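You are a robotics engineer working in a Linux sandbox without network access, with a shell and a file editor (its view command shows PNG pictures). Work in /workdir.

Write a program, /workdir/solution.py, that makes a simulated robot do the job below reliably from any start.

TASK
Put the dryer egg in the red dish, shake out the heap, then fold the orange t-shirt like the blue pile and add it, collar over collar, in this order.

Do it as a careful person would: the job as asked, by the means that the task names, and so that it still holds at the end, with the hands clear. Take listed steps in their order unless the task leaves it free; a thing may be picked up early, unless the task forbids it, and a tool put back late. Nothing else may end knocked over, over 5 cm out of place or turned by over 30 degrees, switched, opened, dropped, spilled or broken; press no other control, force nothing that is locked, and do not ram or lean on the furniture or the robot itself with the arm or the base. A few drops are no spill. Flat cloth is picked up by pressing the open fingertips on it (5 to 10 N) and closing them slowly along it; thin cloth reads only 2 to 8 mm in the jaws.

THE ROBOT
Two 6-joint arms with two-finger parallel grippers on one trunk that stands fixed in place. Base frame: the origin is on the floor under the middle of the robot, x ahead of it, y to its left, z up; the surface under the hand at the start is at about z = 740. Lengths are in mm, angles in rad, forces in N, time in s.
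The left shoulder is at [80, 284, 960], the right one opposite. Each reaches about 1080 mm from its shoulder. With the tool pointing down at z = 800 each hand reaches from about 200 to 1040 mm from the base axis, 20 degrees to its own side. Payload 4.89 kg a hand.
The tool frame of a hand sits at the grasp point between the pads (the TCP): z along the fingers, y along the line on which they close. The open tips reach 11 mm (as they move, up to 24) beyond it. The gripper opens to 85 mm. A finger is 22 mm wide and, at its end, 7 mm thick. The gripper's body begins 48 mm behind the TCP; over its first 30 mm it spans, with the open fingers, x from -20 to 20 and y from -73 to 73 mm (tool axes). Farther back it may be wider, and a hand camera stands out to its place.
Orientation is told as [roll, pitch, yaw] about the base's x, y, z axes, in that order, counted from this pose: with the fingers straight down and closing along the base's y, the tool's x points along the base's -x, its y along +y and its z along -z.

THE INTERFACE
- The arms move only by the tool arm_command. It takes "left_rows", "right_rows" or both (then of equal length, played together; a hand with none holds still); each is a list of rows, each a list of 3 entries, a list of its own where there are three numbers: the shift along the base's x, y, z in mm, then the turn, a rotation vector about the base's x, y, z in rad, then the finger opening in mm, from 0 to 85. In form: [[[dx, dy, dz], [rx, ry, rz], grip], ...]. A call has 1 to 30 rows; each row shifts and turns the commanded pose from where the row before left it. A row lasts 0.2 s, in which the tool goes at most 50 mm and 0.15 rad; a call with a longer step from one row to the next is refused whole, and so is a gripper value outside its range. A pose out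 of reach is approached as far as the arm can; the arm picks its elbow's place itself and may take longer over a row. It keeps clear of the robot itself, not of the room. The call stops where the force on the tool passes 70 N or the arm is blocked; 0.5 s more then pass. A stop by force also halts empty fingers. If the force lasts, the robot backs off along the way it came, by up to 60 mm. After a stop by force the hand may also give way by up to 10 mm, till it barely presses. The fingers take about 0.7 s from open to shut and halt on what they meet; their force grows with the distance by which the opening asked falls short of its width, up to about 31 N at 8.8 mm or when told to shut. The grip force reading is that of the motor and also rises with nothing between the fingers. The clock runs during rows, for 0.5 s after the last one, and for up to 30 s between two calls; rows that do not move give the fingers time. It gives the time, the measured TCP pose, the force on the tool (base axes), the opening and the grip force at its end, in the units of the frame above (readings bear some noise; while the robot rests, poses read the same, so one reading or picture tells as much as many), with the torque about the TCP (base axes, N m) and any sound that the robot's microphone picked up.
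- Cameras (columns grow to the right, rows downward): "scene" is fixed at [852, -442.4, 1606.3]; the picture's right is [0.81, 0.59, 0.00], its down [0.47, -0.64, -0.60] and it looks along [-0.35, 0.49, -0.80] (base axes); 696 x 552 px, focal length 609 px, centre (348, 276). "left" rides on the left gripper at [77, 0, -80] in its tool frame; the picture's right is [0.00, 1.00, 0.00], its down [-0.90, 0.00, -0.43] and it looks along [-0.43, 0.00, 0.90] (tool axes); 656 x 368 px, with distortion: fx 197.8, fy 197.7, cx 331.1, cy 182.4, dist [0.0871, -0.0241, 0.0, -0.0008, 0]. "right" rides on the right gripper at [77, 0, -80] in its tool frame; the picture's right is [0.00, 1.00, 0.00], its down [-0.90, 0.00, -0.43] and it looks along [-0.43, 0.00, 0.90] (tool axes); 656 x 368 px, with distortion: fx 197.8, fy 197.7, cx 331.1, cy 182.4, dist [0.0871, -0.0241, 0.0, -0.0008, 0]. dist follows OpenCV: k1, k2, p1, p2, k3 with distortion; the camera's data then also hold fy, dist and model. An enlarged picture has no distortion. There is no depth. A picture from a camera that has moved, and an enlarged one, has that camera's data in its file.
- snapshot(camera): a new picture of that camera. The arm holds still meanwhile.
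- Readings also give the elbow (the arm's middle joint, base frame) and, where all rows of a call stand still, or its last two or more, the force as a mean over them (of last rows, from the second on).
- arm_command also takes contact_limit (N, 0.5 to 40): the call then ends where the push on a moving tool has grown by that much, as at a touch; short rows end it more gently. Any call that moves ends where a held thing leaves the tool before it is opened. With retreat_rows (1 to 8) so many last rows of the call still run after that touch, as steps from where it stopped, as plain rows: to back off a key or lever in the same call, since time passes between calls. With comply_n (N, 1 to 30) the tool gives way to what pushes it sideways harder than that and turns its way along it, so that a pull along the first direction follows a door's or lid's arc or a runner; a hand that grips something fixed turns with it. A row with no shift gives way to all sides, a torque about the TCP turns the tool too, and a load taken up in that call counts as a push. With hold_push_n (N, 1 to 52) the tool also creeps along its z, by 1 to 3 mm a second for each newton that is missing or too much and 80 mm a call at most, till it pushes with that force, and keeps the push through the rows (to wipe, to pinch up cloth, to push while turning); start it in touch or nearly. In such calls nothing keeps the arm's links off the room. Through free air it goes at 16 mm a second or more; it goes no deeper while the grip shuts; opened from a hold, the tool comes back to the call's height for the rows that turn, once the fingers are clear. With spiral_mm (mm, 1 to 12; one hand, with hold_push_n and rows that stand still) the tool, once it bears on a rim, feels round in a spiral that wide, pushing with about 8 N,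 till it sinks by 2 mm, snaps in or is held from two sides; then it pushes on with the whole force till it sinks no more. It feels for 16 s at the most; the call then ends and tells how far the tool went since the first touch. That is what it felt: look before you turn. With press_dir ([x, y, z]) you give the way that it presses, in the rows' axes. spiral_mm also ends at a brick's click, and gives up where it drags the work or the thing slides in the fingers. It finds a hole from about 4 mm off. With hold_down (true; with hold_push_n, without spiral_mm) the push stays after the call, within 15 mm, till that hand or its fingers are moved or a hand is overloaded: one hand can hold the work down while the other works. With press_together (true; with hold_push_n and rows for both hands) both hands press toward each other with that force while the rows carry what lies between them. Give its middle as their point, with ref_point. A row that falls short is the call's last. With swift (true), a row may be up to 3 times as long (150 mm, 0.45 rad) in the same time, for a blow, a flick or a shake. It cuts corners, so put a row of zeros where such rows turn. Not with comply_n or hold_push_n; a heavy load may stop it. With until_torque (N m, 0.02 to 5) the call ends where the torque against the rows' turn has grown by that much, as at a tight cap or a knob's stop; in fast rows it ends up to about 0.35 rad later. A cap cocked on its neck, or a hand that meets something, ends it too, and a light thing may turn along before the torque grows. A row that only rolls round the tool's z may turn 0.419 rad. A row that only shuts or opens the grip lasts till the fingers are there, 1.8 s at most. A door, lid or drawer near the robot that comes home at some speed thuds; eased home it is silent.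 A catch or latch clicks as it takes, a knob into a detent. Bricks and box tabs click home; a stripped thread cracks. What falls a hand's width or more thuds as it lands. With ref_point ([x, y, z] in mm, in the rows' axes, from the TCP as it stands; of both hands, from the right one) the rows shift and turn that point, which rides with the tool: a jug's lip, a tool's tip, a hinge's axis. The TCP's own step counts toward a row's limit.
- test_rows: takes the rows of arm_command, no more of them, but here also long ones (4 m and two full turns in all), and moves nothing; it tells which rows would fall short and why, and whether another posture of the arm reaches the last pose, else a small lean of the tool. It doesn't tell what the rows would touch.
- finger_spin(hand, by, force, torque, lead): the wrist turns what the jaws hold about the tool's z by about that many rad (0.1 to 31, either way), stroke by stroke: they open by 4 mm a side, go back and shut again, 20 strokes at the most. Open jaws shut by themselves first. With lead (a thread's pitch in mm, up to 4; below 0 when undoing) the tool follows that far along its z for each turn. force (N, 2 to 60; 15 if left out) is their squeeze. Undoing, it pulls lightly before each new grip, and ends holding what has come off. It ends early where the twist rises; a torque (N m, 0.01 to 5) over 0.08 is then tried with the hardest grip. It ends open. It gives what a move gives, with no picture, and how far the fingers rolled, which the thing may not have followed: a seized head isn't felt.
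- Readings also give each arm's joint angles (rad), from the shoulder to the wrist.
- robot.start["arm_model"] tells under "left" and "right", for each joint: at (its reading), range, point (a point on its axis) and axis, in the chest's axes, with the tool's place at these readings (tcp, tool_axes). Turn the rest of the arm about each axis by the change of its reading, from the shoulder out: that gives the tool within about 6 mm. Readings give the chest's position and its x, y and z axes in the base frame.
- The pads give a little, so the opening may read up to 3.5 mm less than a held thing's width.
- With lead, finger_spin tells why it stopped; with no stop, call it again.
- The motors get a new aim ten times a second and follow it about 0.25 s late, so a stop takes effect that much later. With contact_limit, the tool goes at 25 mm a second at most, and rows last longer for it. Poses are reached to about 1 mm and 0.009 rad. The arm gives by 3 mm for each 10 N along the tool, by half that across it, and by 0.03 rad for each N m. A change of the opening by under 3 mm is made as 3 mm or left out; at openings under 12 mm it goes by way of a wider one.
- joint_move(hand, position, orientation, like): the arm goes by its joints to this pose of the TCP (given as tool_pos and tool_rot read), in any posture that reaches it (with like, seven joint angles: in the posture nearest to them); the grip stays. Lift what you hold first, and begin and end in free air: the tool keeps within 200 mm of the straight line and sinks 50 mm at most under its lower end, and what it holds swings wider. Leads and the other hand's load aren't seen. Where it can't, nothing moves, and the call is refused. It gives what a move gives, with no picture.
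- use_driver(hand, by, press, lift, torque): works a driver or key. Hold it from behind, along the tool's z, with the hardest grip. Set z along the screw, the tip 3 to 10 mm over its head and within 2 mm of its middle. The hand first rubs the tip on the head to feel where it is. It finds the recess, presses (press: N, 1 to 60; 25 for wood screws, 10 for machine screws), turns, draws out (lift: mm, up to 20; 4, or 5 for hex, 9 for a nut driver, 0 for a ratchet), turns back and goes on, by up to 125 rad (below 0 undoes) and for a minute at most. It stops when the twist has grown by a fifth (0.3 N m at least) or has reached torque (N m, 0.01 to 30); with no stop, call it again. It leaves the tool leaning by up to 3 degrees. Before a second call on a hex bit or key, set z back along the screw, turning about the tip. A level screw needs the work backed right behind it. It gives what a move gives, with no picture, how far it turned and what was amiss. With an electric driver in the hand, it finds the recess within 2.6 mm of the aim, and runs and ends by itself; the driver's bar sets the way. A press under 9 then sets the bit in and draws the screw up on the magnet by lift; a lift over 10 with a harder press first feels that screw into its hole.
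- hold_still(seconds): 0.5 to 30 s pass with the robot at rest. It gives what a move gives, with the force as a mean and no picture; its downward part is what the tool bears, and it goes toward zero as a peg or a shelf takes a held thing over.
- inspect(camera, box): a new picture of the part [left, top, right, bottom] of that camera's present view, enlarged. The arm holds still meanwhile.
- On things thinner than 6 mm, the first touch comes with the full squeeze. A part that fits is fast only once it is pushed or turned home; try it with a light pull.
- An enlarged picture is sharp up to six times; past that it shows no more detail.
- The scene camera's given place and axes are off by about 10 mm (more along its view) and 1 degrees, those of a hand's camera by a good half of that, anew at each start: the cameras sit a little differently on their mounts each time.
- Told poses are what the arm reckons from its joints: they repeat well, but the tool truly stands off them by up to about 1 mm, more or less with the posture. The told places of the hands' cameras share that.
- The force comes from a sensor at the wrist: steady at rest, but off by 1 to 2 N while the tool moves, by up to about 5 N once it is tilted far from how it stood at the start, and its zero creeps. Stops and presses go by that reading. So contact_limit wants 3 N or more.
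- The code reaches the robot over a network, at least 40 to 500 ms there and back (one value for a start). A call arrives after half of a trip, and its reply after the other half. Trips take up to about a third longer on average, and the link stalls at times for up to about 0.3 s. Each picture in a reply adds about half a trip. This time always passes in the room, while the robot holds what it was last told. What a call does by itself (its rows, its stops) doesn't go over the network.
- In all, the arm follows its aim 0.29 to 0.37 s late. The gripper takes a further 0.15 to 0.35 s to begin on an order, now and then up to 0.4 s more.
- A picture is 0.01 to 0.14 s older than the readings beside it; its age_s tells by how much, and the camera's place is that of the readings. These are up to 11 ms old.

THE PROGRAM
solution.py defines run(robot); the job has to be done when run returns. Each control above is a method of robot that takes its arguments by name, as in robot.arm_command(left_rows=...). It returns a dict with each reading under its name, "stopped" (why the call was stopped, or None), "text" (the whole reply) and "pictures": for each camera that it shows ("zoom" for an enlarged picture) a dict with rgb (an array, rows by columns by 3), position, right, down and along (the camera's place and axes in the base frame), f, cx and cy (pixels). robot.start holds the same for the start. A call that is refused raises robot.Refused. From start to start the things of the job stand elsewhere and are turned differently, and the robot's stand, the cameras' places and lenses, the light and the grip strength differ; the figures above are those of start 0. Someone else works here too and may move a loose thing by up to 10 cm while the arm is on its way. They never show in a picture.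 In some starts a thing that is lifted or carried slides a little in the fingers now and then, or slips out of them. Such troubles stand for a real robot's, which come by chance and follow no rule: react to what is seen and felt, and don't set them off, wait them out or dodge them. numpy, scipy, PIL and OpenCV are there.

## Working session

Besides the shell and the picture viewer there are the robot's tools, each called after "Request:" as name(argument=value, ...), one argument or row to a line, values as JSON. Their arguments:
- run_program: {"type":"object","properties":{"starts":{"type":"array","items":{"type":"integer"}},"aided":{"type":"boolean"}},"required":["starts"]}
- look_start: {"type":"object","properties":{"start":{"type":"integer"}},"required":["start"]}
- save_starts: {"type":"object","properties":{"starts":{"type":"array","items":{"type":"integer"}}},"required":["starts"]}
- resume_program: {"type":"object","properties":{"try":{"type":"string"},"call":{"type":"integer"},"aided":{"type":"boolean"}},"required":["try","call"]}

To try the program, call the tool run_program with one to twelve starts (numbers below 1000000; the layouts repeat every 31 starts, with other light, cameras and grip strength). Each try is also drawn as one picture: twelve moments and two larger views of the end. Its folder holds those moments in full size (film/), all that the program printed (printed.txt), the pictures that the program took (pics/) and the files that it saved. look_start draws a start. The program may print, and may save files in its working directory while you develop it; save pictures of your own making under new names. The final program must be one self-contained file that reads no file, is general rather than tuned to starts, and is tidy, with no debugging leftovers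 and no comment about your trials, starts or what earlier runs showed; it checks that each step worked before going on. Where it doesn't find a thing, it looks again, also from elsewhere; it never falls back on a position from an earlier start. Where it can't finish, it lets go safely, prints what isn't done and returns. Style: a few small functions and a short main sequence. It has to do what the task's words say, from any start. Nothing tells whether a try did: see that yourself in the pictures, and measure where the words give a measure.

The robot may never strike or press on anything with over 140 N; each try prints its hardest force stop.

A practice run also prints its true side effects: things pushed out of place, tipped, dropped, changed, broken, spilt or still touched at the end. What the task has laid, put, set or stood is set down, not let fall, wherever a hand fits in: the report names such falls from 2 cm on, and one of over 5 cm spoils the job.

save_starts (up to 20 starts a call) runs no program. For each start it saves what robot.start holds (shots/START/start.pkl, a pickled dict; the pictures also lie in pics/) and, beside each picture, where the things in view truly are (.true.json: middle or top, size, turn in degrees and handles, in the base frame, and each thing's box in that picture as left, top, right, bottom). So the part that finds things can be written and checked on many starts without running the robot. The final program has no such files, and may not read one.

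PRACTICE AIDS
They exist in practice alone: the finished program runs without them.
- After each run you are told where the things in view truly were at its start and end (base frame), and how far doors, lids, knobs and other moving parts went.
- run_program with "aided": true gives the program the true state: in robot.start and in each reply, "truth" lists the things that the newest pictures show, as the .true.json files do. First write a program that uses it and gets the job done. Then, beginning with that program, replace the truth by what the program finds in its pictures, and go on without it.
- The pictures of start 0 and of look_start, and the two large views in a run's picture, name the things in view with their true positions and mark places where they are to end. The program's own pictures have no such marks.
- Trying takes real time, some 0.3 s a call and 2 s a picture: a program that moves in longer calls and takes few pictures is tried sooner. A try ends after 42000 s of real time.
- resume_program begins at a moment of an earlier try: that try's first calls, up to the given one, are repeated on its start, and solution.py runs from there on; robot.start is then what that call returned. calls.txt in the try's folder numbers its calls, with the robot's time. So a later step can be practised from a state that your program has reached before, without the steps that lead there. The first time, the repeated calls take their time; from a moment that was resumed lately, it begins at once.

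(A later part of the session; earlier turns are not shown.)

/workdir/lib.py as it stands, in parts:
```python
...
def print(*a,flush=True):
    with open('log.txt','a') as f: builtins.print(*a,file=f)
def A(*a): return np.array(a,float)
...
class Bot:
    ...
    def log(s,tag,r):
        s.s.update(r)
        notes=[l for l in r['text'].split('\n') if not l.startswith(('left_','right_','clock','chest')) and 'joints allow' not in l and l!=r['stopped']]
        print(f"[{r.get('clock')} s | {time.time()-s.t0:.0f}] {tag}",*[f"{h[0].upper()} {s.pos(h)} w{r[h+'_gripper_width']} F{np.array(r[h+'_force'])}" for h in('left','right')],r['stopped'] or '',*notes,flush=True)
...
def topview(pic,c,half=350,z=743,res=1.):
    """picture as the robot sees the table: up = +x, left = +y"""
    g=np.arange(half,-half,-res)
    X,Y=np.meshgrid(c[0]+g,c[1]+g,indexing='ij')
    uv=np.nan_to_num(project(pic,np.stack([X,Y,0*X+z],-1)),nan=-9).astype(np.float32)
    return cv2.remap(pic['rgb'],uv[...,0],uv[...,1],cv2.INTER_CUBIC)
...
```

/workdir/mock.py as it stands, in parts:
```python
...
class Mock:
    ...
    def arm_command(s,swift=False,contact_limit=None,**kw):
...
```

View /workdir/tmp/v.png

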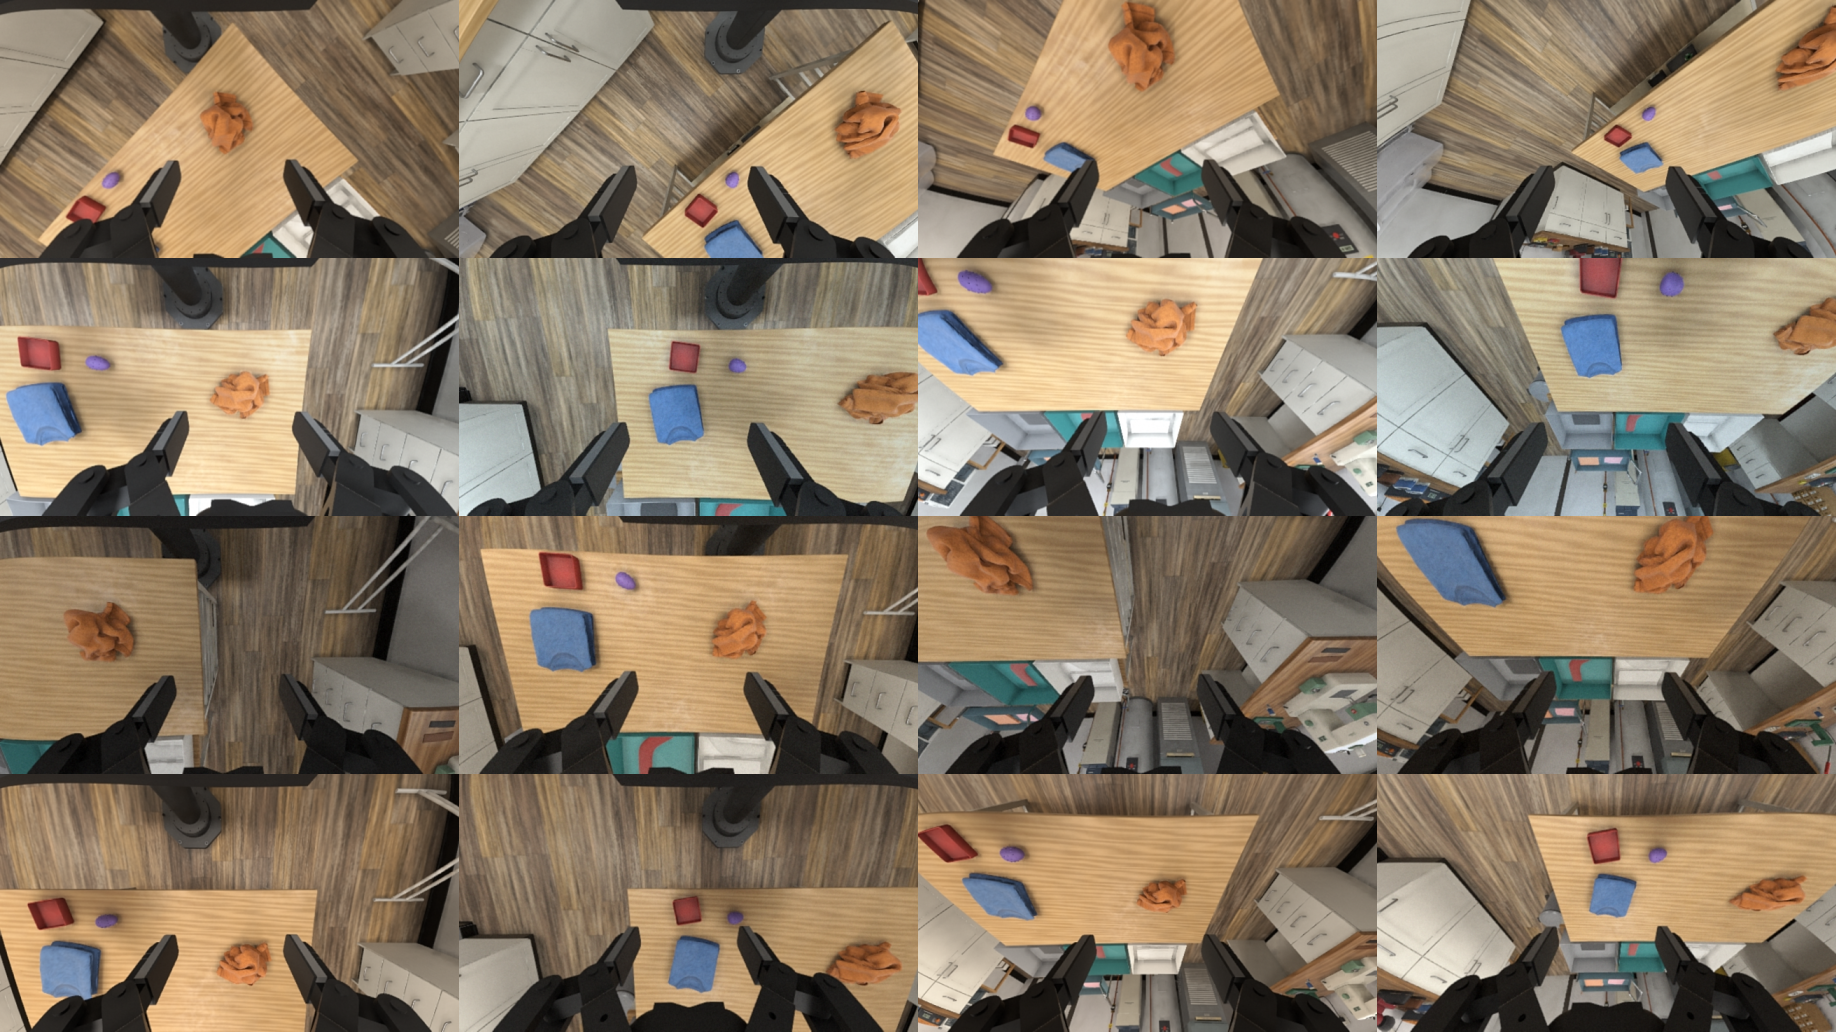

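```bash
cd /workdir; cat > tmp/col.py <<'EOF'
import sys,glob,pickle,json; sys.path.insert(0,'/workdir')
from lib import *
import builtins; print=builtins.print
np.set_printoptions(precision=2)
def feat(px):
    l=np.log(px.astype(float)+4); return np.stack([l[...,0]-l[...,1],l[...,1]-l[...,2],l[...,1]],-1)
rows=[]
items=[]
for s in range(1,9):
    d=pickle.load(open(f'runs/012_start{s}/data.pkl','rb'))
    for p in d['survey'][:4]: items.append((s,p,d['truth']))
for f in glob.glob('shots/*/start.pkl'):
    s=f.split('/')[1]; d=pickle.load(open(f,'rb')); T={}
    for c in('scene','left','right'):
        for t in json.load(open(f'shots/{s}/pics/000_{c}.true.json'))['things']: T.setdefault(t['name'],t)
    for c in('left','right'): items.append((s,d['pictures'][c],T))
out={k:[] for k in('dryer egg','red dish','folded blue t-shirt','orange t-shirt','wood')}
for s,p,T in items:
    if 'dryer egg' not in T or 'orange t-shirt' not in T: continue
    c=(np.array(T['dryer egg']['centre'])+T['orange t-shirt']['centre'])/2+A(60,0,0)
    w=topview(p,c,80,740,2).reshape(-1,3); w=w[w[:,0]>90]
    if len(w)<2000: continue
    W=feat(w); m=np.median(W,0); out['wood'].append(np.r_[m,np.percentile(W-m,1,0),np.percentile(W-m,99,0),np.median(w,0)[0]])
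    for k,r,z in(('dryer egg',9,761),('red dish',25,745),('folded blue t-shirt',60,782),('orange t-shirt',40,790)):
        if k in T:
            q=topview(p,T[k]['centre'],r,z,2).reshape(-1,3)
            if q.max(1).min()>50:
                F=feat(q)-m; out[k].append(np.r_[np.median(F,0),np.percentile(F,5,0),np.percentile(F,95,0),np.median(q,0)[0]])
for k,v in out.items():
    v=np.array(v); print(k,len(v)); 
    for q in(2,50,98): print('   ',np.percentile(v,q,0))
EOF
python tmp/col.py
```

```text
dryer egg 87
    [ 0.   -0.81 -0.79 -0.02 -0.85 -0.94  0.02 -0.79 -0.68 86.16]
    [  0.03  -0.75  -0.45   0.    -0.79  -0.58   0.05  -0.73  -0.37 131.  ]
    [  0.13  -0.68  -0.25   0.12  -0.71  -0.34   0.16  -0.37  -0.19 180.8 ]
red dish 63
    [  0.5   -0.28  -1.18   0.45  -0.31  -1.51   0.55  -0.26  -1.08 127.72]
    [  0.58  -0.23  -0.75   0.51  -0.25  -0.91   0.62  -0.2   -0.68 170.  ]
    [  0.72  -0.16  -0.49   0.68  -0.19  -0.55   0.78  -0.1   -0.44 218.8 ]
folded blue t-shirt 45
    [-0.48 -0.64 -0.54 -0.51 -0.66 -0.64 -0.44 -0.62 -0.46 79.16]
    [-0.45 -0.58 -0.23 -0.48 -0.6  -0.34 -0.41 -0.55 -0.17 99.  ]
    [ -0.3   -0.53  -0.09  -0.33  -0.55  -0.19  -0.13  -0.46  -0.05 146.68]
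orange t-shirt 63
    [  0.23   0.15  -0.48   0.11   0.01  -1.03   0.3    0.24  -0.33 158.48]
    [  0.26   0.21  -0.28   0.19   0.07  -0.73   0.34   0.3   -0.14 196.  ]
    [  0.3    0.28  -0.1    0.26   0.2   -0.47   0.44   0.39   0.04 254.  ]
wood 108
    [  0.08   0.21   4.88  -0.12  -0.23  -0.74   0.02   0.03   0.07 151.84]
    [  0.19   0.31   5.16  -0.03  -0.05  -0.15   0.03   0.05   0.11 203.5 ]
    [  0.24   0.4    5.45  -0.02  -0.02  -0.08   0.3    0.23   0.19 255.  ]
```

```bash
cd /workdir; cat > tmp/cal.py <<'EOF'
import sys,glob,pickle,json; sys.path.insert(0,'/workdir')
from lib import *
import builtins; print=builtins.print
from scipy.optimize import least_squares
from scipy import ndimage as ndi
np.set_printoptions(precision=2)
def chroma(rgb):
    l=np.log(cv2.GaussianBlur(rgb.astype(np.float32),(0,0),0.8)+4); return l[...,:2]-l[...,1:]
PRO=np.array([(0,0),(.03,-.75),(.58,-.23),(-.45,-.58),(.26,.21),(-.19,-.31)])
def classes(rgb,wood):
    d=np.linalg.norm((chroma(rgb)-wood)[...,None,:]-PRO,axis=-1); return np.where(rgb.max(-1)>55,d.argmin(-1),9)
def big(m):
    l,n=ndi.label(m); return ndi.binary_fill_holes(l==1+np.argmax(np.bincount(l.ravel())[1:]))
def axes(p): return np.array([p['right'],p['down'],p['along']]).T
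def fix(p,x):
    M=axes(p); N=M@Rot.from_rotvec(x[3:6]).as_matrix(); q=dict(p); q.update(position=p['position']+M@x[:3],right=N[:,0],down=N[:,1],along=N[:,2]); return q
ims=[]
for s in range(1,9):
    d=pickle.load(open(f'runs/012_start{s}/data.pkl','rb')); T=d['truth']
    c=(np.array(T['dryer egg']['centre'])+T['orange t-shirt']['centre'])/2+A(60,0,0)
    w=topview(d['survey'][3 if s!=3 and s!=4 else 1],c,80,740,2); wood=np.median(chroma(w)[w[...,0]>90],0)
    obs=[]
    for p,z,_,_ in d['cal']:
        k=classes(z['rgb'],wood); m=big(k==1); v,u=np.nonzero(m)
        r=np.stack([(u-z['cx'])/z['f'],(v-z['cy'])/z['f'],1+0*u],-1); n=np.linalg.norm(r,axis=1,keepdims=True); r=(r/n**4).sum(0); obs.append((z,r/r[2]))
        im=z['rgb'].copy(); im[m^ndi.binary_erosion(m,iterations=2)]=(0,255,0); ims.append(cv2.resize(im,(220,160)))
    def res(x):
        o=[]
        for z,r in obs:
            q=fix(z,x); e=(x[6:]-q['position'])@axes(q); o+=list((e[:2]-r[:2]*e[2])/0.5)
        return np.r_[o,x[:3]/4,x[3:6]/0.007]
    R=least_squares(res,np.r_[np.zeros(6),T['dryer egg']['centre']],x_scale=[1,1,1,.002,.002,.002,1,1,1]); x=R.x
    cov=np.sqrt(np.diag(np.linalg.inv(R.jac.T@R.jac)))
    print(s,'dp',x[:3],'dr',np.degrees(x[3:6]),'egg err',x[6:]-T['dryer egg']['centre'],'res',np.abs(R.fun[:12]).max().round(2)*0.5,'sd',cov[:3],np.degrees(cov[3:6]),cov[6:])
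    for name,kk,zz in(('red dish',2,770),):
        o=[]
        for i in(0,2,4,5):
            for xx in(0*x,x):
                q=fix(d['cal'][i][0],xx); cc=T[name]['centre']; t=topview(q,cc,120,zz); m=big(classes(t,wood)==kk)
                (u,v),sz,_=cv2.minAreaRect(np.argwhere(m)[:,::-1].astype(np.float32)); o.append(np.round([120-v,120-u]))
        print('      dish raw',*o[::2],' cal',*o[1::2])
cv2.imwrite('tmp/v.png',np.vstack([np.hstack(ims[i:i+6]) for i in range(0,24,6)])[...,::-1])
EOF
python tmp/cal.py
```

```text
1 dp [-0.73 -0.17 -0.1 ] dr [ 0.24 -0.06 -0.34] egg err [ 2.51 -0.57 10.3 ] res 0.125 sd [0.61 1.86 3.63] [0.12 0.11 0.13] [0.23 0.23 4.13]
      dish raw [ 0. -2.] [-3.  1.] [-2.  1.] [1. 1.]  cal [-2.  1.] [-3. -1.] [1. 1.] [-0. -0.]
2 dp [2.08 3.83 1.88] dr [-0.09 -0.41  0.03] egg err [-0.66 -2.5  13.85] res 0.575 sd [0.6  1.85 3.63] [0.12 0.11 0.13] [0.23 0.23 4.14]
      dish raw [-2.  5.] [-3. -2.] [-0. 36.] [-5. -3.]  cal [-1. -0.] [ 1. -3.] [-1. 41.] [-1. -2.]
3 dp [-0.9   2.12  1.01] dr [-0.16 -0.01 -0.28] egg err [-1.45 -2.92  2.28] res 0.345 sd [0.62 1.85 3.63] [0.12 0.11 0.13] [0.23 0.23 4.09]
      dish raw [-3. 10.] [-8.  7.] [-4. 44.] [-6. -0.]  cal [-2.  6.] [-3.  6.] [-3. 47.] [-2. -1.]
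4 dp [6.26 5.69 2.77] dr [0.31 0.25 0.39] egg err [ 1.03 -1.27 -0.97] res 0.685 sd [0.62 1.84 3.63] [0.12 0.11 0.13] [0.22 0.23 4.13]
      dish raw [-9.  8.] [-0. -2.] [13. 11.] [-1. -9.]  cal [-0.  8.] [-1.  9.] [ 2. 14.] [0. 1.]
5 dp [-2.61  1.15  0.73] dr [-0.08  0.25 -0.03] egg err [-0.49 -3.    0.88] res 0.245 sd [0.62 1.88 3.61] [0.12 0.11 0.13] [0.23 0.23 4.15]
      dish raw [-2.  7.] [-5.  5.] [-4. 18.] [-3. -1.]  cal [-2.  5.] [-2.  5.] [-3. 20.] [-1. -2.]
6 dp [ 0.39 -0.7  -0.3 ] dr [0.23 0.52 0.19] egg err [ 1.3  -2.07 -8.01] res 0.29 sd [0.64 1.87 3.62] [0.12 0.11 0.13] [0.23 0.23 4.14]
      dish raw [-5.  6.] [0. 7.] [ 0. 37.] [ 3. -3.]  cal [-2. 11.] [-3. 12.] [-3. 33.] [-0. -0.]
7 dp [-2.8  -1.57 -0.96] dr [ 0.48  0.12 -0.19] egg err [ 1.99 -3.64 -1.74] res 0.32 sd [0.63 1.86 3.63] [0.12 0.11 0.13] [0.23 0.23 4.1 ]
      dish raw [2. 4.] [ 2. 12.] [-4. 42.] [4. 3.]  cal [-0.  9.] [-1.  8.] [-0. 37.] [ 0. -1.]
8 dp [ 0.96 -2.16 -1.01] dr [ 0.3  -0.03 -0.07] egg err [ 0.69 -2.45 -9.51] res 0.425 sd [0.64 1.89 3.62] [0.12 0.11 0.13] [0.23 0.23 4.17]
      dish raw [-0.  8.] [-1. 14.] [ 1. 28.] [3. 1.]  cal [-2. 13.] [-5. 14.] [ 2. 24.] [-1. -0.]
```

View /workdir/tmp/v.png

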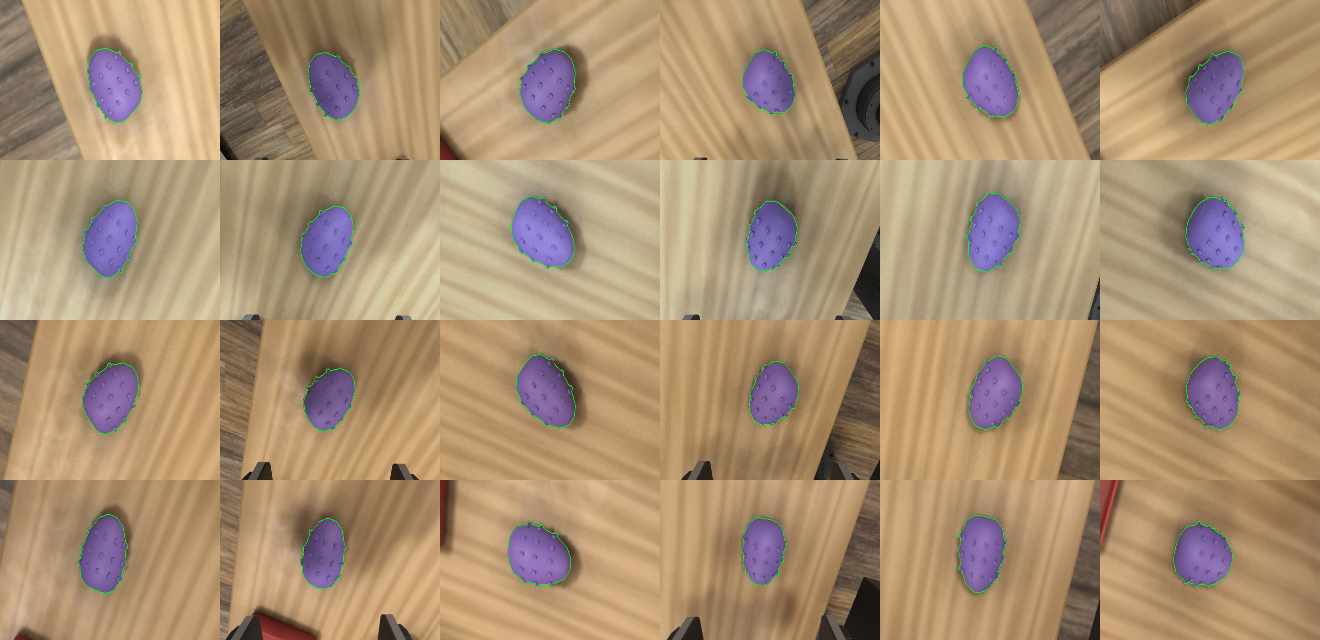

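```bash
cd /workdir; python - <<'EOF'
import pickle,numpy as np
d=pickle.load(open('shots/12/start.pkl','rb'))
print([k for k in d])
for j in d['arm_model']['right']['joints'] if 'joints' in d['arm_model']['right'] else d['arm_model']['right'].items(): print(j)
print({k:v for k,v in d['arm_model']['right'].items() if k!='joints'})
import json
for c in('scene','left','right'):
  for t in json.load(open(f'shots/12/pics/000_{c}.true.json'))['things']: print(c,{k:v for k,v in t.items() if k in('name','centre','yaw','size')})
print(d['text'][:1500])
EOF
```

```text
['stopped', 'text', 'clock', 'left_tool_pos', 'left_tool_rot', 'left_force', 'left_moment', 'left_gripper_width', 'left_finger_force', 'left_joint angles', 'left_elbow', 'right_tool_pos', 'right_tool_rot', 'right_force', 'right_moment', 'right_gripper_width', 'right_finger_force', 'right_joint angles', 'right_elbow', 'chest position', 'chest axes', 'pictures', 'arm_model']
('at', [0.27576, 0.11327, 0.0, 1.5584, 1.67307, 1.56957, 0.27646])
('range', [[-2.96706, 2.96706], [-1.65806, 1.95477], [0.0, 0.0], [0.03491, 2.86234], [-1.15192, 4.76475], [-2.96706, 2.96706], [-3.05433, 3.05433]])
('point', [[60.0, -420.0, 0.0], [22.4, -287.2, 0.0], [22.4, -287.2, 0.0], [104.3, -400.2, 422.3], [479.6, -294.0, 382.8], [445.0, -171.8, 382.8], [541.4, -144.4, 282.9]])
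('axis', [[0.0, 0.0, 1.0], [-0.2722, 0.9622, 0.0], [0.0, 0.0, 0.0], [-0.2722, 0.9622, 0.0], [0.2722, -0.9622, 0.0], [-0.9622, -0.2722, -0.0013], [0.001, 0.0016, -1.0]])
('slides', [False, False, False, False, False, False, False])
('tcp', [541.5, -144.2, 140.9])
('tool_axes', [[-1.0, 0.0007, -0.001], [0.0007, 1.0, 0.0016], [0.001, 0.0016, -1.0]])
{'at': [0.27576, 0.11327, 0.0, 1.5584, 1.67307, 1.56957, 0.27646], 'range': [[-2.96706, 2.96706], [-1.65806, 1.95477], [0.0, 0.0], [0.03491, 2.86234], [-1.15192, 4.76475], [-2.96706, 2.96706], [-3.05433, 3.05433]], 'point': [[60.0, -420.0, 0.0], [22.4, -287.2, 0.0], [22.4, -287.2, 0.0], [104.3, -400.2, 422.3], [479.6, -294.0, 382.8], [445.0, -171.8, 382.8], [541.4, -144.4, 282.9]], 'axis': [[0.0, 0.0, 1.0], [-0.2722, 0.9622, 0.0], [0.0, 0.0, 0.0], [-0.2722, 0.9622, 0.0], [0.2722, -0.9622, 0.0], [-0.9622, -0.2722, -0.0013], [0.001, 0.0016, -1.0]], 'slides': [False, False, False, False, False, False, False], 'tcp': [541.5, -144.2, 140.9], 'tool_axes': [[-1.0, 0.0007, -0.001], [0.0007, 1.0, 0.0016], [0.001, 0.0016, -1.0]]}
scene {'name': 'dryer egg', 'centre': [414.0, -89.0, 761.0], 'size': [46.0, 46.0, 59.0], 'yaw': 178.0}
scene {'name': 'egg dish', 'size': [94.0, 94.0], 'yaw': -74.0}
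scene {'name': 'orange t-shirt', 'centre': [550.0, 349.0, 770.0]}
scene {'name': 'folded blue t-shirt', 'centre': [668.0, -313.0, 771.0], 'size': [189.0, 229.0, 21.0], 'yaw': -91.0}
scene {'name': 'folded blue t-shirt', 'centre': [666.0, -312.0, 750.0], 'size': [189.0, 229.0, 21.0], 'yaw': -94.0}
scene {'name': 'red dish', 'centre': [431.0, -332.0, 755.0], 'size': [100.0, 100.0, 30.0], 'yaw': -74.0}
left {'name': 'dryer egg', 'centre': [414.0, -89.0, 761.0], 'size': [46.0, 46.0, 59.0], 'yaw': 178.0}
left {'name': 'egg dish', 'size': [94.0, 94.0], 'yaw': -74.0}
left {'name': 'orange t-shirt', 'centre': [550.0, 349.0, 770.0]}
left {'name': 'folded blue t-shirt', 'centre': [668.0, -313.0, 771.0], 'size': [189.0, 229.0, 21.0], 'yaw': -91.0}
left {'name': 'folded blue t-shirt', 'centre': [666.0, -312.0, 750.0], 'size': [189.0, 229.0, 21.0], 'yaw': -94.0}
left {'name': 'red dish', 'centre': [431.0, -332.0, 755.0], 'size': [100.0, 100.0, 30.0], 'yaw': -74.0}
right {'name': 'dryer egg', 'centre': [414.0, -89.0, 761.0], 'size': [46.0, 46.0, 59.0], 'yaw': 178.0}
right {'name': 'egg dish', 'size': [94.0, 94.0], 'yaw': -74.0}
right {'name': 'orange t-shirt', 'centre': [550.0, 349.0, 770.0]}
right {'name': 'folded blue t-shirt', 'centre': [668.0, -313.0, 771.0], 'size': [189.0, 229.0, 21.0], 'yaw': -91.0}
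right {'name': 'folded blue t-shirt', 'centre': [666.0, -312.0, 750.0], 'size': [189.0, 229.0, 21.0], 'yaw': -94.0}
right {'name': 'red dish', 'centre': [431.0, -332.0, 755.0], 'size': [100.0, 100.0, 30.0], 'yaw': -74.0}
clock: 0.0
left_tool_pos: [577.7, 279.9, 1092.9]
left_tool_rot: [0.0, 0.0, 0.0]
left_force: [0.0, 0.0, 0.0]
left_moment: [0.0, 0.0, 0.0]
left_gripper_width: 85.3
left_finger_force: 0.0
left_joint angles: [0.01, 0.072, 0.0, 1.625, 1.696, 1.571, 0.012]
left_elbow: [90.1, 413.0, 1384.0]
right_tool_pos: [541.3, -144.4, 1100.9]
right_tool_rot: [0.001, -0.002, -0.002]
right_force: [0.0, 0.0, 0.0]
right_moment: [0.0, 0.0, 0.0]
right_gripper_width: 85.3
right_finger_force: 0.1
right_joint angles: [0.276, 0.113, 0.0, 1.559, 1.674, 1.569, 0.276]
right_elbow: [104.0, -399.9, 1382.0]
chest position: [-0.0, 0.1, 960.1]
chest axes: [[1.0, -0.0004, 0.0], [0.0004, 1.0, 0.0], [0.0, 0.0, 1.0]]
```

```bash
cd /workdir; cat > core.py <<'EOF'
import itertools

import cv2
import numpy as np
from scipy import ndimage
from scipy.optimize import least_squares
from scipy.spatial.distance import cdist
from scipy.spatial.transform import Rotation

HANDS = ("left", "right")
SIDE = {"left": 1, "right": -1}
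X, Y, Z = np.eye(3)

WOOD, EGG, DISH, PILE, SHIRT, GREY, DARK = range(7)
# log(R/G) and log(G/B) of each kind of surface, less those of the table.
TINTS = np.array([(0, 0), (.03, -.75), (.58, -.23), (-.45, -.58), (.26, .21), (-.19, -.31)])


class Trouble(Exception):
    """A step did not work."""


def unit(v):
    return v / np.linalg.norm(v)


def flat(v):
    return v * (1, 1, 0)


def heading(angle):
    return np.array([np.cos(angle), np.sin(angle), 0])


def bearing(v):
    return np.arctan2(v[1], v[0])


def left_of(v):
    return np.cross(Z, v)


def pose(tip, yaw=0.0, roll=0.0, lean=0.0, grip=0.0):
    """Place of the shut fingertips, the hand's turn and its opening.

    At yaw 0 the fingers close along y; roll points them toward y, lean toward x.
    """
    return np.array([*tip, yaw, roll, lean, grip], float)


def tool(p):
    """TCP and rotation for a pose."""
    turn = Rotation.from_euler("ZXY", p[3:6] * (1, 1, -1))
    return p[:3] + turn.apply(24 * Z), turn


def shortening(opening):
    """How far the fingertips stand back at this opening from where they are when shut."""
    return 56.1 - np.sqrt(57.15 ** 2 - (opening / 2 - 5) ** 2)


def arm(hand, p):
    """The reach left over at a pose, and balls (x, y, z, radius) that cover the arm there."""
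    tcp, turn = tool(p)
    ahead, across, back = turn.as_matrix().T
    side = SIDE[hand]
    shoulder, wrist = np.array([60, 420 * side, 960]), tcp + 242 * back
    away = flat(wrist - shoulder)
    radial = heading(bearing(away) + side * np.arcsin(min(1, 134 / np.linalg.norm(away))))
    offset = side * left_of(radial)
    link = unit(np.cross(left_of(radial), back))
    knuckle = wrist - 100 * link
    r, z = (knuckle - shoulder) @ radial, knuckle[2] - shoulder[2]
    span = np.hypot(r, z)
    rise = np.arctan2(z, r) + np.arccos(np.clip((span ** 2 + 425 ** 2 - 392 ** 2) / (850 * span), -1, 1))
    elbow = shoulder + 425 * (np.cos(rise) * radial + np.sin(rise) * Z)
    limbs = [(shoulder - 138 * offset, elbow - 138 * offset, 58), (elbow, knuckle + 127 * offset, 48),
             (knuckle + 127 * offset, knuckle, 45), (knuckle, wrist, 45), (wrist + 50 * back, tcp + 100 * back, 45),
             (tcp + 65 * back - 45 * across, tcp + 65 * back + 45 * across, 28),
             (tcp + 85 * back, tcp + 85 * back - 77 * ahead, 25), (tcp + 60 * back, tcp, 20)]
    balls = np.vstack([np.linspace([*a, r], [*b, r], 9) for a, b, r in limbs])
    return 817 - span, balls


def within_reach(choices):
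    """Picks one pose for each hand, the earlier the better, so that the arms reach and keep apart."""
    rated = [[(p, rank, *arm(hand, p)) for rank, p in enumerate(poses)] for hand, poses in choices.items()]

    def cost(combination):
        total = sum(rank + max(0, 20 - spare) for _, rank, spare, _ in combination)
        if len(combination) == 2:
            a, b = (entry[3] for entry in combination)
            total += max(0, 35 - (cdist(a[:, :3], b[:, :3]) - a[:, 3:] - b[:, 3]).min())
        return total

    return {hand: entry[0] for hand, entry in zip(choices, min(itertools.product(*rated), key=cost))}


def leaning(p, most=0.6):
    """The pose with ever more lean about the line on which the fingers close."""
    return [p + pose((0, 0, 0), lean=lean) for lean in sorted(np.arange(-most, most + .01, .1), key=abs)]


def project(picture, points):
    d = points - picture["position"]
    depth = d @ picture["along"]
    depth = np.where(depth > 1, depth, np.nan)
    x, y = d @ picture["right"] / depth, d @ picture["down"] / depth
    if picture.get("dist") is not None:
        k1, k2, p1, p2, k3 = picture["dist"]
        r2 = np.where(x * x + y * y < 3.2, x * x + y * y, np.nan)
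        k = 1 + k1 * r2 + k2 * r2 ** 2 + k3 * r2 ** 3
        x, y = x * k + 2 * p1 * x * y + p2 * (r2 + 2 * x * x), y * k + p1 * (r2 + 2 * y * y) + 2 * p2 * x * y
    return np.stack([picture["cx"] + picture["f"] * x, picture["cy"] + picture.get("fy", picture["f"]) * y], -1)


def remounted(picture, error):
    """The picture with its camera shifted and turned in its own axes."""
    axes = np.array([picture["right"], picture["down"], picture["along"]]).T
    right, down, along = (axes @ Rotation.from_rotvec(error[3:]).as_matrix()).T
    return dict(picture, position=picture["position"] + axes @ error[:3], right=right, down=down, along=along)


def tint(rgb):
    logs = np.log(cv2.GaussianBlur(rgb.astype(np.float32), (0, 0), 0.8) + 4)
    return logs[..., :2] - logs[..., 1:]


def classify(rgb, wood):
    shade = tint(rgb) - wood
    for _ in range(2):
        kinds = np.linalg.norm(shade[..., None, :] - TINTS, axis=-1).argmin(-1)
        kinds[rgb.max(-1) < 55] = DARK
        if (kinds == WOOD).any():
            shade = shade - np.median(shade[kinds == WOOD], 0)
    return kinds


def largest(mask):
    labels, count = ndimage.label(ndimage.binary_opening(mask))
    if not count:
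        return labels > 0
    return ndimage.binary_fill_holes(labels == 1 + np.bincount(labels.ravel())[1:].argmax())


def plan_view(picture, centre, half, step):
    """The picture laid onto the level plane through `centre`: grid points and their colours."""
    ticks = np.arange(half, -half, -step)
    points = centre + ticks[:, None, None] * X + ticks[None, :, None] * Y
    pixels = np.nan_to_num(project(picture, points), nan=-9).astype(np.float32)
    return points, cv2.remap(picture["rgb"], pixels[..., 0], pixels[..., 1], cv2.INTER_LINEAR)


def rectangle(points, roughly):
    """Centre, axis nearest to `roughly`, and (length, width) of the least box round the points."""
    centre, _, degrees = cv2.minAreaRect(points[:, :2].astype(np.float32))
    axis = max((heading(np.radians(degrees + 90 * k)) for k in range(4)), key=lambda v: v @ roughly)
    return np.array([*centre, 0]), axis, (np.ptp(points @ axis), np.ptp(points @ left_of(axis)))


def edge(points, through, outward, band=10):
    """Where the line from `through` along `outward` leaves the points."""
    near = points[np.abs((points - through) @ left_of(outward)) < band]
    if not len(near):
        raise Trouble("the cloth is not where its edge should be")
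    return through + outward * np.percentile((near - through) @ outward, 99.5)


class Cell:
    """The robot with what it has learnt of its surroundings. Heights count from the table top."""

    def __init__(self, robot):
        self.robot = robot
        self.state = dict(robot.start)
        self.table = 740.0
        self.mount = np.zeros(6)
        self.wood = np.array([0.19, 0.31])
        self.aim = {hand: pose((0, 0, 0), grip=self.state[hand + "_gripper_width"]).clip(0, 85) for hand in HANDS}
        self.take_measured_poses(HANDS)

    def take_measured_poses(self, hands):
        for hand in hands:
            turn = Rotation.from_euler("xyz", self.state[hand + "_tool_rot"])
            yaw, roll, pitch = turn.as_euler("ZXY")
            yaw += 2 * np.pi * np.round((self.aim[hand][3] - yaw) / (2 * np.pi))
            tip = self.state[hand + "_tool_pos"] - turn.apply(24 * Z) - self.table * Z
            self.aim[hand] = pose(tip, yaw, roll, -pitch, self.aim[hand][6])

    def go(self, *steps, pace=49, **options):
        """Runs through steps {hand: pose}. Gives the reason if the robot stopped early, else None."""
        hands = [hand for hand in HANDS if any(hand in step for step in steps)]
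        rows = {hand: [] for hand in hands}
        for step in steps:
            count = 1
            for hand, p in step.items():
                change = p - self.aim[hand]
                twist = np.abs(change[3:6]).sum()
                count = max(count, (np.linalg.norm(change[:3]) + 24 * twist) / pace,
                            twist / (0.44 if options.get("swift") else 0.147))
            for hand in hands:
                goal = step.get(hand, self.aim[hand])
                path = [tool(p) for p in np.linspace(self.aim[hand], goal, int(np.ceil(count)) + 1)]
                rows[hand] += [[(b - a).tolist(), (s * r.inv()).as_rotvec().tolist(), goal[6]]
                               for (a, r), (b, s) in zip(path, path[1:])]
                self.aim[hand] = goal
        for first in range(0, len(rows[hands[0]]), 30):
            self.state.update(self.robot.arm_command(
                **{hand + "_rows": rows[hand][first:first + 30] for hand in hands}, **options))
            reason = self.state["stopped"] or ("out of reach" if "out of reach" in self.state["text"] else None)
            if reason:
                self.take_measured_poses(hands)
                return reason
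        return None
EOF
python - <<'EOF'
import sys; sys.path.insert(0,'/workdir')
import core, lib, numpy as np
p=core.pose((633.5,369.3,1053.3-24)); print(core.arm('left',p)[0], core.arm('left',p)[1][[8,9,17,26,35]])
EOF
```

```text
247.82718016043805 [[ 156.1  294.7 1378.    58. ]
 [ 135.9  431.2 1378.    48. ]
 [ 516.   480.3 1295.3   48. ]
 [ 534.6  354.7 1295.3   45. ]
 [ 633.5  369.3 1295.3   45. ]]
```

```bash
cd /workdir; python - <<'EOF'
s=open('core.py').read()
a=s.index('def leaning('); b=s.index('def project(')
s=s[:a]+'''def tilted(hand, p, level):
    """The pose with the fingers ever more tilted away from the shoulder; `level` keeps its roll."""
    away = unit(flat(p[:3] - (60, 420 * SIDE[hand], 0)))
    roll, lean = away @ left_of(heading(p[3])), away @ heading(p[3])
    if level:
        roll, lean = 0, np.copysign(0.65, lean)
    return [p + pose(11 * abs(np.sin(t * lean)) * Z, 0, t * roll, t * lean) for t in np.arange(0, 1.01, 0.1)]


'''+s[b:]
s=s.replace('shoulder, wrist = np.array([60, 420 * side, 960])','shoulder, wrist = np.array([60, 420 * side, 220])')
s+='''
    def move(self, *steps, level=False, **options):
        """Like go, with the hands tilted as far as reach needs. An early stop is trouble."""
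        steps = [within_reach({hand: tilted(hand, p, level) for hand, p in step.items()}) for step in steps]
        reason = self.go(*steps, **options)
        if reason:
            raise Trouble(reason)

    def shifted(self, hand, shift=0 * Z, grip=None):
        p = self.aim[hand] + pose(shift)
        p[6] = p[6] if grip is None else grip
        return p

    def parked(self, hand):
        return pose((380, 540 * SIDE[hand], 280), self.aim[hand][3], grip=self.aim[hand][6])

    def photograph(self, target, distance, yaw=None, lean=0.0):
        """An enlarged picture from the right hand with the target in its middle."""
        yaw = bearing(target - (60, -420, 0)) if yaw is None else yaw
        views = []
        for tilt in np.arange(lean, 0.9, 0.1):
            ahead, _, back = tool(pose(target, yaw, lean=tilt))[1].as_matrix().T
            views.append(pose(target + (0.985 * distance - 104) * back + (77 - 0.17 * distance) * ahead,
                              yaw, lean=tilt, grip=85))
        self.go(dict(within_reach({"right": views}), left=self.parked("left")))
        picture = self.robot.inspect(camera="right", box=[150, 0, 510, 230])["pictures"]["zoom"]
        return dict(picture, position=picture["position"] - self.table * Z)

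    def find(self, kind, near, distance=600):
        """The points that the largest thing of this kind covers in the level plane through `near`."""
        picture = remounted(self.photograph(near, distance), self.mount)
        points, rgb = plan_view(picture, near, 0.7 * distance, distance / 400)
        return points[largest(classify(rgb, self.wood) == kind)]

    def pinch(self, grips, opening=42, above=70):
        """Takes cloth at {hand: (point, yaw)}: presses the open fingertips down there and shuts them."""
        low = within_reach({hand: tilted(hand, pose(flat(point) - shortening(opening) * Z, yaw, grip=opening), True)
                            for hand, (point, yaw) in grips.items()})
        reason = self.go(*({hand: p + pose(height * Z) for hand, p in low.items()} for height in (above, 12, 0)))
        if reason:
            raise Trouble(reason)
        self.go({hand: self.shifted(hand, grip=0) for hand in grips})
        if any(self.state[hand + "_gripper_width"] < 1.5 for hand in grips):
            raise Trouble("the fingers shut on nothing")

    def let_go(self, hands, opening=45):
        """Opens the fingers and draws them back along their own line."""
        self.go({hand: self.shifted(hand, grip=opening) for hand in hands})
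        self.go({hand: self.shifted(hand, tool(self.aim[hand])[1].apply(70 * Z)) for hand in hands})


def calibrate(cell, egg):
    """Finds how the right camera really sits on its mount by seeing the egg from several sides."""
    toward = bearing(egg - (60, -420, 0))
    sightings = []
    for turn, distance, lean, aside in ((-1.5, 420, 0, 0), (-1.5, 220, -.4, 0), (0, 420, 0, 130),
                                        (1.5, 220, .3, 0), (1.5, 420, 0, 0), (0, 420, .3, -130)):
        picture = cell.photograph(egg + aside * left_of(heading(toward)), distance, toward + turn, lean)
        rows, columns = np.nonzero(largest(classify(picture["rgb"], cell.wood) == EGG))
        rays = np.column_stack([columns - picture["cx"], rows - picture["cy"], 0 * rows + picture["f"]])
        ray = (rays / np.linalg.norm(rays, axis=1, keepdims=True) ** 4).sum(0)
        sightings.append((picture, ray[:2] / ray[2] * picture["f"] + (picture["cx"], picture["cy"])))

    def misfit(x):
        misses = [2 * (project(remounted(picture, x[:6]), x[6:]) - pixel) for picture, pixel in sightings]
        return np.concatenate([*misses, x[:3] / 4, x[3:6] / 0.007])

    fit = least_squares(misfit, [*np.zeros(6), *egg], x_scale=[1, 1, 1, .002, .002, .002, 1, 1, 1])
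    cell.mount = fit.x[:6]
    return fit


def yaw_across(hand, line):
    """The yaw at which the fingers close along `line` with the camera toward the hand's own side."""
    middle = -0.6 * SIDE[hand]
    return (bearing(line) - middle) % np.pi + middle - np.pi / 2


def fold(cell, edges, crease, outward, opening=42, inset=4, loop=7, drop=8, tilt=0.5, arch=0.85):
    """Takes the cloth's edge at {hand: point} and lays it over the crease line."""
    yaws = {hand: yaw_across(hand, outward) for hand in edges}
    cell.pinch({hand: (point - inset * outward, yaws[hand]) for hand, point in edges.items()}, opening)
    steps = [{} for _ in range(4)]
    for hand, point in edges.items():
        flap = (point - crease) @ outward - inset - opening / 2
        hinge = flat(point) - (inset + flap) * outward
        roll = tilt * left_of(heading(yaws[hand])) @ outward
        arc = ((0.6 * flap, 0.7 * arch * flap), (0, arch * flap), (-0.6 * flap, 0.6 * arch * flap + drop),
               (loop - flap, drop))
        for k, (out, up) in enumerate(arc):
            steps[k][hand] = pose(hinge + out * outward + up * Z, yaws[hand], roll * k / 3)
    cell.move(*steps, level=True, pace=35)
    cell.let_go(edges)


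def corners(points, end):
    """The left and the right corner of the cloth's end that lies toward `end`, seen along it."""
    return [flat(points[np.argsort(points @ (end + side * left_of(end)))[-4:]].mean(0)) for side in (1, -1)]


def collar(points, end):
    """The middle of the cloth's end that lies toward `end`, as far out as that end reaches."""
    reach = np.percentile(points @ end, 99.9)
    middle = flat(points[points @ end > reach - 20].mean(0))
    return middle + (reach - middle @ end) * end
'''
open('core.py','w').write(s)
EOF
cat > dev.py <<'EOF'
"""Logging wrapper for practice runs."""
import sys,os,time,builtins,pickle,inspect as _i
import numpy as np, cv2, core
np.set_printoptions(precision=1,suppress=True,linewidth=200)
def log(*a):
    with open('log.txt','a') as f: builtins.print(*a,file=f)
class Spy:
    def __init__(s,robot):
        s.r=robot; s.start=robot.start; s.Refused=robot.Refused; s.t0=time.time(); s.T={}; s.n=0; s.note(robot.start)
    def note(s,r):
        seen=set()
        for t in r.get('truth',[]):
            if t['name'] not in seen: s.T[t['name']]=t; seen.add(t['name'])
    def __getattr__(s,k):
        f=getattr(s.r,k)
        def g(**kw):
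            r=f(**kw); s.note(r); s.n+=1
            who='<'.join(x.function for x in _i.stack(0)[1:6] if x.function not in('go','run','<module>','move') and os.path.basename(x.filename) in('core.py','solution.py'))
            if k=='arm_command':
                notes=[l for l in r['text'].split('\n') if not l.startswith(('left_','right_','clock','chest')) and 'joints allow' not in l and l!=r['stopped']]
                log(f"{s.n} [{r.get('clock')}|{time.time()-s.t0:.0f}] {who}",*[f"{h[0].upper()}{np.round(r[h+'_tool_pos']).astype(int)} r{np.round(r[h+'_tool_rot'],2).tolist()} w{r[h+'_gripper_width']} F{np.array(r[h+'_force'])}" for h in('left','right') if h+'_rows' in kw],r['stopped'] or '',*notes)
            elif 'truth' in r and 'orange t-shirt' in s.T and k=='inspect' and 'calibrate' not in who:
                t=s.T['orange t-shirt']; log(s.n,'   shirt',{k:(np.array(v).astype(int).tolist() if isinstance(v,list) else v) for k,v in t.items() if k not in('name','box')})
            return r
        return g
_pv=core.plan_view; count=[0]
def plan_view(picture,centre,half,step):
    pts,rgb=_pv(picture,centre,half,step); count[0]+=1
    pickle.dump((pts[0,0],step,rgb),open(f'top_{count[0]:02d}.pkl','wb'))
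    im=rgb.copy()
    for k in(0,1):
        for v in range(int(np.ceil((centre[k]-half)/100))*100,int(centre[k]+half),100):
            p=int((centre[k]+half-v)/step)
            if k==0: im[p-1,::6]=(0,0,255); cv2.putText(im,str(v),(2,p-2),0,0.4,(0,0,255),1)
            else: im[::6,p-1]=(0,0,255); cv2.putText(im,str(v),(p+2,12),0,0.4,(0,0,255),1)
    cv2.imwrite(f'top_{count[0]:02d}.png',im[...,::-1]); return pts,rgb
core.plan_view=plan_view
def variant(base=12): return (int(os.getcwd().split('start')[-1])-base)//31
EOF
cat > solution.py <<'EOF'
import sys,os; sys.path.insert(0,'/workdir')
import dev
from dev import log
from core import *
H=np.pi/2
def A(*a): return np.array(a,float)
def run(robot):
    V=dev.variant(); spy=dev.Spy(robot); c=Cell(spy); T=spy.T
    egg=A(*T['dryer egg']['centre'])-740*Z; sh=T['orange t-shirt']; pile=A(668,-313,42); pdir=heading(np.radians(-1))
    p=c.photograph(A(700,0,0),400); c.wood=np.median(tint(p['rgb']).reshape(-1,2),0)
    fit=calibrate(c,egg); log('cal',fit.x[:3],np.degrees(fit.x[3:6]),fit.x[6:]-egg,np.abs(fit.fun[:12]).max())
    SB,SA=flat(np.array(sh['own_corners'][2:])); u=unit(SA-SB); ang=bearing(u)
    a=SA+A(-12,-12,0); b=SB+A(8,0,0)
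    c.go(dict(right=pose((560,100,260),ang,grip=40)))
    c.pinch(dict(left=(a,ang-np.pi),right=(b,ang)),40,140)
    y=130
    def both(x,z,hw): return dict(left=pose((x,y+hw,z),-H),right=pose((x,y-hw,z),H))
    c.move(dict(left=pose(a+u*40+140*Z,ang-np.pi),right=pose(b-u*40+140*Z,ang)),both(560,355,215))
    c.go(both(560,355,290),pace=10,contact_limit=3)
    hw=(c.aim['left'][1]-c.aim['right'][1])/2
    c.move(both(800,295,hw),both(760,245,hw),both(560,65,hw-3),both(520,25,hw-6),both(490,2,hw-10)); c.let_go(HANDS)
    pts=c.find(SHIRT,A(620,y,4)); L,R=corners(pts,X); log('hem',L,R)
    e=unit(L-R); ax=-left_of(e)
    c.pinch(dict(left=(L-4*ax-15*e,yaw_across('left',ax)),right=(R-4*ax+15*e,yaw_across('right',ax))),44)
    k=np.linalg.norm(L-R)/2-15
    if V in(0,1,5): c.move(both(500,460,k))
    else: c.move(both(770,200,k),both(770,460,k),both(560,460,k))
    if V in(4,5):
        c.move(both(400,460,k)); c.move(both(400,460,k),both(400,460,k),both(400,460,k))
        c.move(both(560,400,k),both(760,120,k),both(830,30,k),swift=True,pace=140); c.move(both(850,0,k))
    else: c.move(both(440,460,k),both(460,425,k),both(780,85,k),both(825,25,k),both(850,0,k))
    c.let_go(HANDS)
    half=92
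    for hand,side in(('left',1),('right',-1)):
        pts=c.find(SHIRT,A(650,y,4)); L,R=corners(pts,X); neck=collar(pts,-X)
        if side==1: width=np.linalg.norm(L-R)
        hem=R+unit(L-R)*width/2; ax=unit(hem-neck); out=side*left_of(ax); log('frame',L,R,neck,width,np.linalg.norm(hem-neck))
        other=HANDS[side==1]
        edges={hand:edge(pts,hem-18*ax,out),other:edge(pts,hem-320*ax,out)}; log('edges',edges)
        c.move({h:pose(p+150*Z,yaw_across(h,out),grip=42) for h,p in edges.items()},level=True)
        fold(c,edges,hem+half*out,out,tilt=(0.5,0.2)[V%2],drop=(8,12)[side==-1])
    pts=c.find(SHIRT,A(650,y,6)); L,R=corners(pts,X); neck=collar(pts,-X); hem=(L+R)/2; ax=unit(hem-neck); e=left_of(ax)
    log('strip',L,R,neck)
    edges=dict(left=edge(pts,hem-30*ax+65*e,ax),right=edge(pts,hem-30*ax-65*e,ax))
    c.move({h:pose(p+150*Z+30*SIDE[h]*e,yaw_across(h,ax),grip=44) for h,p in edges.items()})
    fold(c,edges,neck+(229,224)[V%2]*ax,ax,44,loop=11,drop=14)
    pts=c.find(SHIRT,neck+110*ax+8*Z,400); mid,ax,size=rectangle(pts,ax); log('bundle',mid,size)
    if V%2==0: out,W,ins=ax,50,4
    else: out,W,ins=-ax,54,6
    p=edge(pts,mid,out); yaw=yaw_across('right',out)
    c.pinch(dict(right=(p-ins*out,yaw)),W,120)
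    far=-min((pts-p)@out); hang=far-ins-W/2; log('hang',hang)
    c.move(dict(right=pose(p-50*out+120*Z,yaw)),dict(right=pose(p-160*out+(hang+10)*Z,yaw)),dict(right=pose(p-170*out+(hang+90)*Z,yaw)),pace=35)
    spy.snapshot(camera='scene')
    d=-pdir if V%2==0 else pdir
    yaw=yaw_across('right',d); end=pile+d*(229/2-(0 if V%2==0 else 12)-ins-W/2); sg=-left_of(heading(yaw))@d
    P=lambda back,up,roll:dict(right=pose(end-back*d+up*Z,yaw,sg*roll))
    c.move(P(hang+20,hang+45,0),pace=35); spy.snapshot(camera='scene')
    c.move(P(hang+10,hang+5,0),P(hang*0.55,hang*0.68,0.2),P(35,45,0.5),P(0,8,0.6),pace=30)
    c.let_go(['right'],50)
    c.find(SHIRT,pile+10*Z,400)
    c.photograph(pile,330,0.0,0.7)
EOF
cat > mock.py <<'EOF'
"""Kinematic stand-in with a painted flat shirt: checks the code, row limits, reach and arm gaps."""
import numpy as np, pickle, json, os, sys, runpy, copy
sys.path.insert(0,'/workdir')
import core
from scipy.spatial.transform import Rotation as Rot
from scipy.spatial.distance import cdist
class Mock:
    class Refused(Exception): pass
    def __init__(s,start):
        s.start=pickle.load(open(f'/workdir/shots/{start}/start.pkl','rb'))
        T=[]
        for c in('scene','left','right'): T+=json.load(open(f'/workdir/shots/{start}/pics/000_{c}.true.json'))['things']
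        s.start['truth']=T; s.s=copy.deepcopy(s.start); s.n=0; s.t=0; s.bad=[]
    def reply(s,**k):
        r={a:b for a,b in s.s.items() if a not in('pictures','arm_model')}; r.update(text='',stopped=None,pictures={},clock=round(s.t,1)); r.update(k); return r
    def arm(s,h):
        R=Rot.from_euler('xyz',s.s[h+'_tool_rot']); e=R.as_euler('ZXY')
        p=core.pose(np.array(s.s[h+'_tool_pos'])-R.apply([0,0,24.])-[0,0,740],e[0],e[1],-e[2]); sp,b=core.arm(h,p)
        link=core.unit(b[35,:3]-b[27,:3]); fwd=R.apply([1,0,0.]); q6=np.arctan2(np.cross(link,fwd)@R.apply([0,0,-1.]),link@fwd)
        return sp,b,q6
    def arm_command(s,swift=False,contact_limit=None,**kw):
        s.n+=1; k=3 if swift else 1
        rows={h:kw[h+'_rows'] for h in('left','right') if h+'_rows' in kw}
        N=len(next(iter(rows.values()))); assert 1<=N<=30
        stopped=None
        if contact_limit: N=min(N,2); stopped='the force on the tool changed by as much as was asked'
        worst={h:999 for h in rows}; near=999; q=0
        for i in range(N):
            for h in rows:
                d,w,g=rows[h][i]; assert np.linalg.norm(d)<=50*k and np.linalg.norm(w)<=0.15*k and 0<=g<=85,(d,w,g)
                s.s[h+'_tool_pos']=(np.array(s.s[h+'_tool_pos'])+d).tolist(); s.s[h+'_tool_rot']=(Rot.from_rotvec(w)*Rot.from_euler('xyz',s.s[h+'_tool_rot'])).as_euler('xyz').tolist(); s.s[h+'_gripper_width']=max(g,3.5)
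                s.s[h+'_force']=[0,0,6]
            a={h:s.arm(h) for h in('left','right')}
            for h in rows: worst[h]=min(worst[h],a[h][0]); q=max(q,abs(a[h][2]))
            A,B=a['left'][1],a['right'][1]; near=min(near,(cdist(A[:,:3],B[:,:3])-A[:,3:]-B[:,3]).min())
        if min(worst.values())<3 or near<10 or q>2.95:
            import inspect; who='<'.join(f'{x.function}:{x.lineno}' for x in inspect.stack(0)[1:8] if x.function not in('go','g','move','dry','<module>'))
            s.bad.append(f"   call {s.n} {who}: spare {[round(v) for v in worst.values()]} gap {near:.0f} q6 {q:.2f} ends {[np.round(s.s[h+'_tool_pos']).tolist() for h in rows]}")
        s.t+=N*0.2+0.8
        return s.reply(stopped=stopped)
    def snapshot(s,camera): return s.reply(pictures={camera:s.start['pictures'][camera]})
    def inspect(s,camera,box): return s.reply(pictures={'zoom':s.start['pictures'][camera]})
    def hold_still(s,seconds): return s.reply()
def shape(kind,hem,axis=core.X):
    import cv2
    P={'a':[(161,0),(161,215),(235,270),(235,290)],'b':[(161,0),(161,245),(195,245),(240,330),(140,390),(55,436),(0,424)],
       'strip':[(95,0),(95,414),(55,436),(0,424)],'bundle':[(95,207),(95,414),(55,436),(0,424)]}
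    l=P['strip' if kind=='c' else kind]; r=P['b' if kind=='c' else kind]
    poly=np.array(l+[(-u,v) for u,v in r[::-1]]); m=np.zeros((260,260),np.uint8); cv2.fillPoly(m,[(poly/2+(130,5)).astype(np.int32)],1)
    v,u=np.nonzero(m); return np.asarray(hem,float)+((u-130)*2)[:,None]*core.left_of(axis)-((v-5)*2)[:,None]*axis
def dry(start,name,shapes=(),patch=None):
    os.makedirs(f'/workdir/tmp/dry_start{name}',exist_ok=True); os.chdir(f'/workdir/tmp/dry_start{name}'); open('log.txt','w')
    shapes=list(shapes)
    def find(c,kind,near,distance=600): c.photograph(near,distance); return shapes.pop(0)
    core.Cell.find=find
    class F: x=np.zeros(9); fun=np.zeros(12)
    core.calibrate=lambda *a:F
    if patch: patch()
    m=Mock(start); runpy.run_path('/workdir/solution.py')['run'](m); print(name,'ok',m.n,'calls',round(m.t),'s'); print(*m.bad,sep='\n')
EOF
python - <<'EOF'
import mock
from mock import shape
for v in range(6):
    mock.dry(12,12+31*v,[shape('a',(760,130,0)),shape('b',(865,130,0)),shape('c',(865,150,0)),shape('strip',(865,130,0)),shape('bundle',(885,130,0)),shape('bundle',(885,130,0))])
EOF
```

```text
12 ok 47 calls 108 s

43 ok 47 calls 106 s

74 ok 47 calls 109 s

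105 ok 47 calls 107 s

136 ok 50 calls 111 s

167 ok 50 calls 108 s
```

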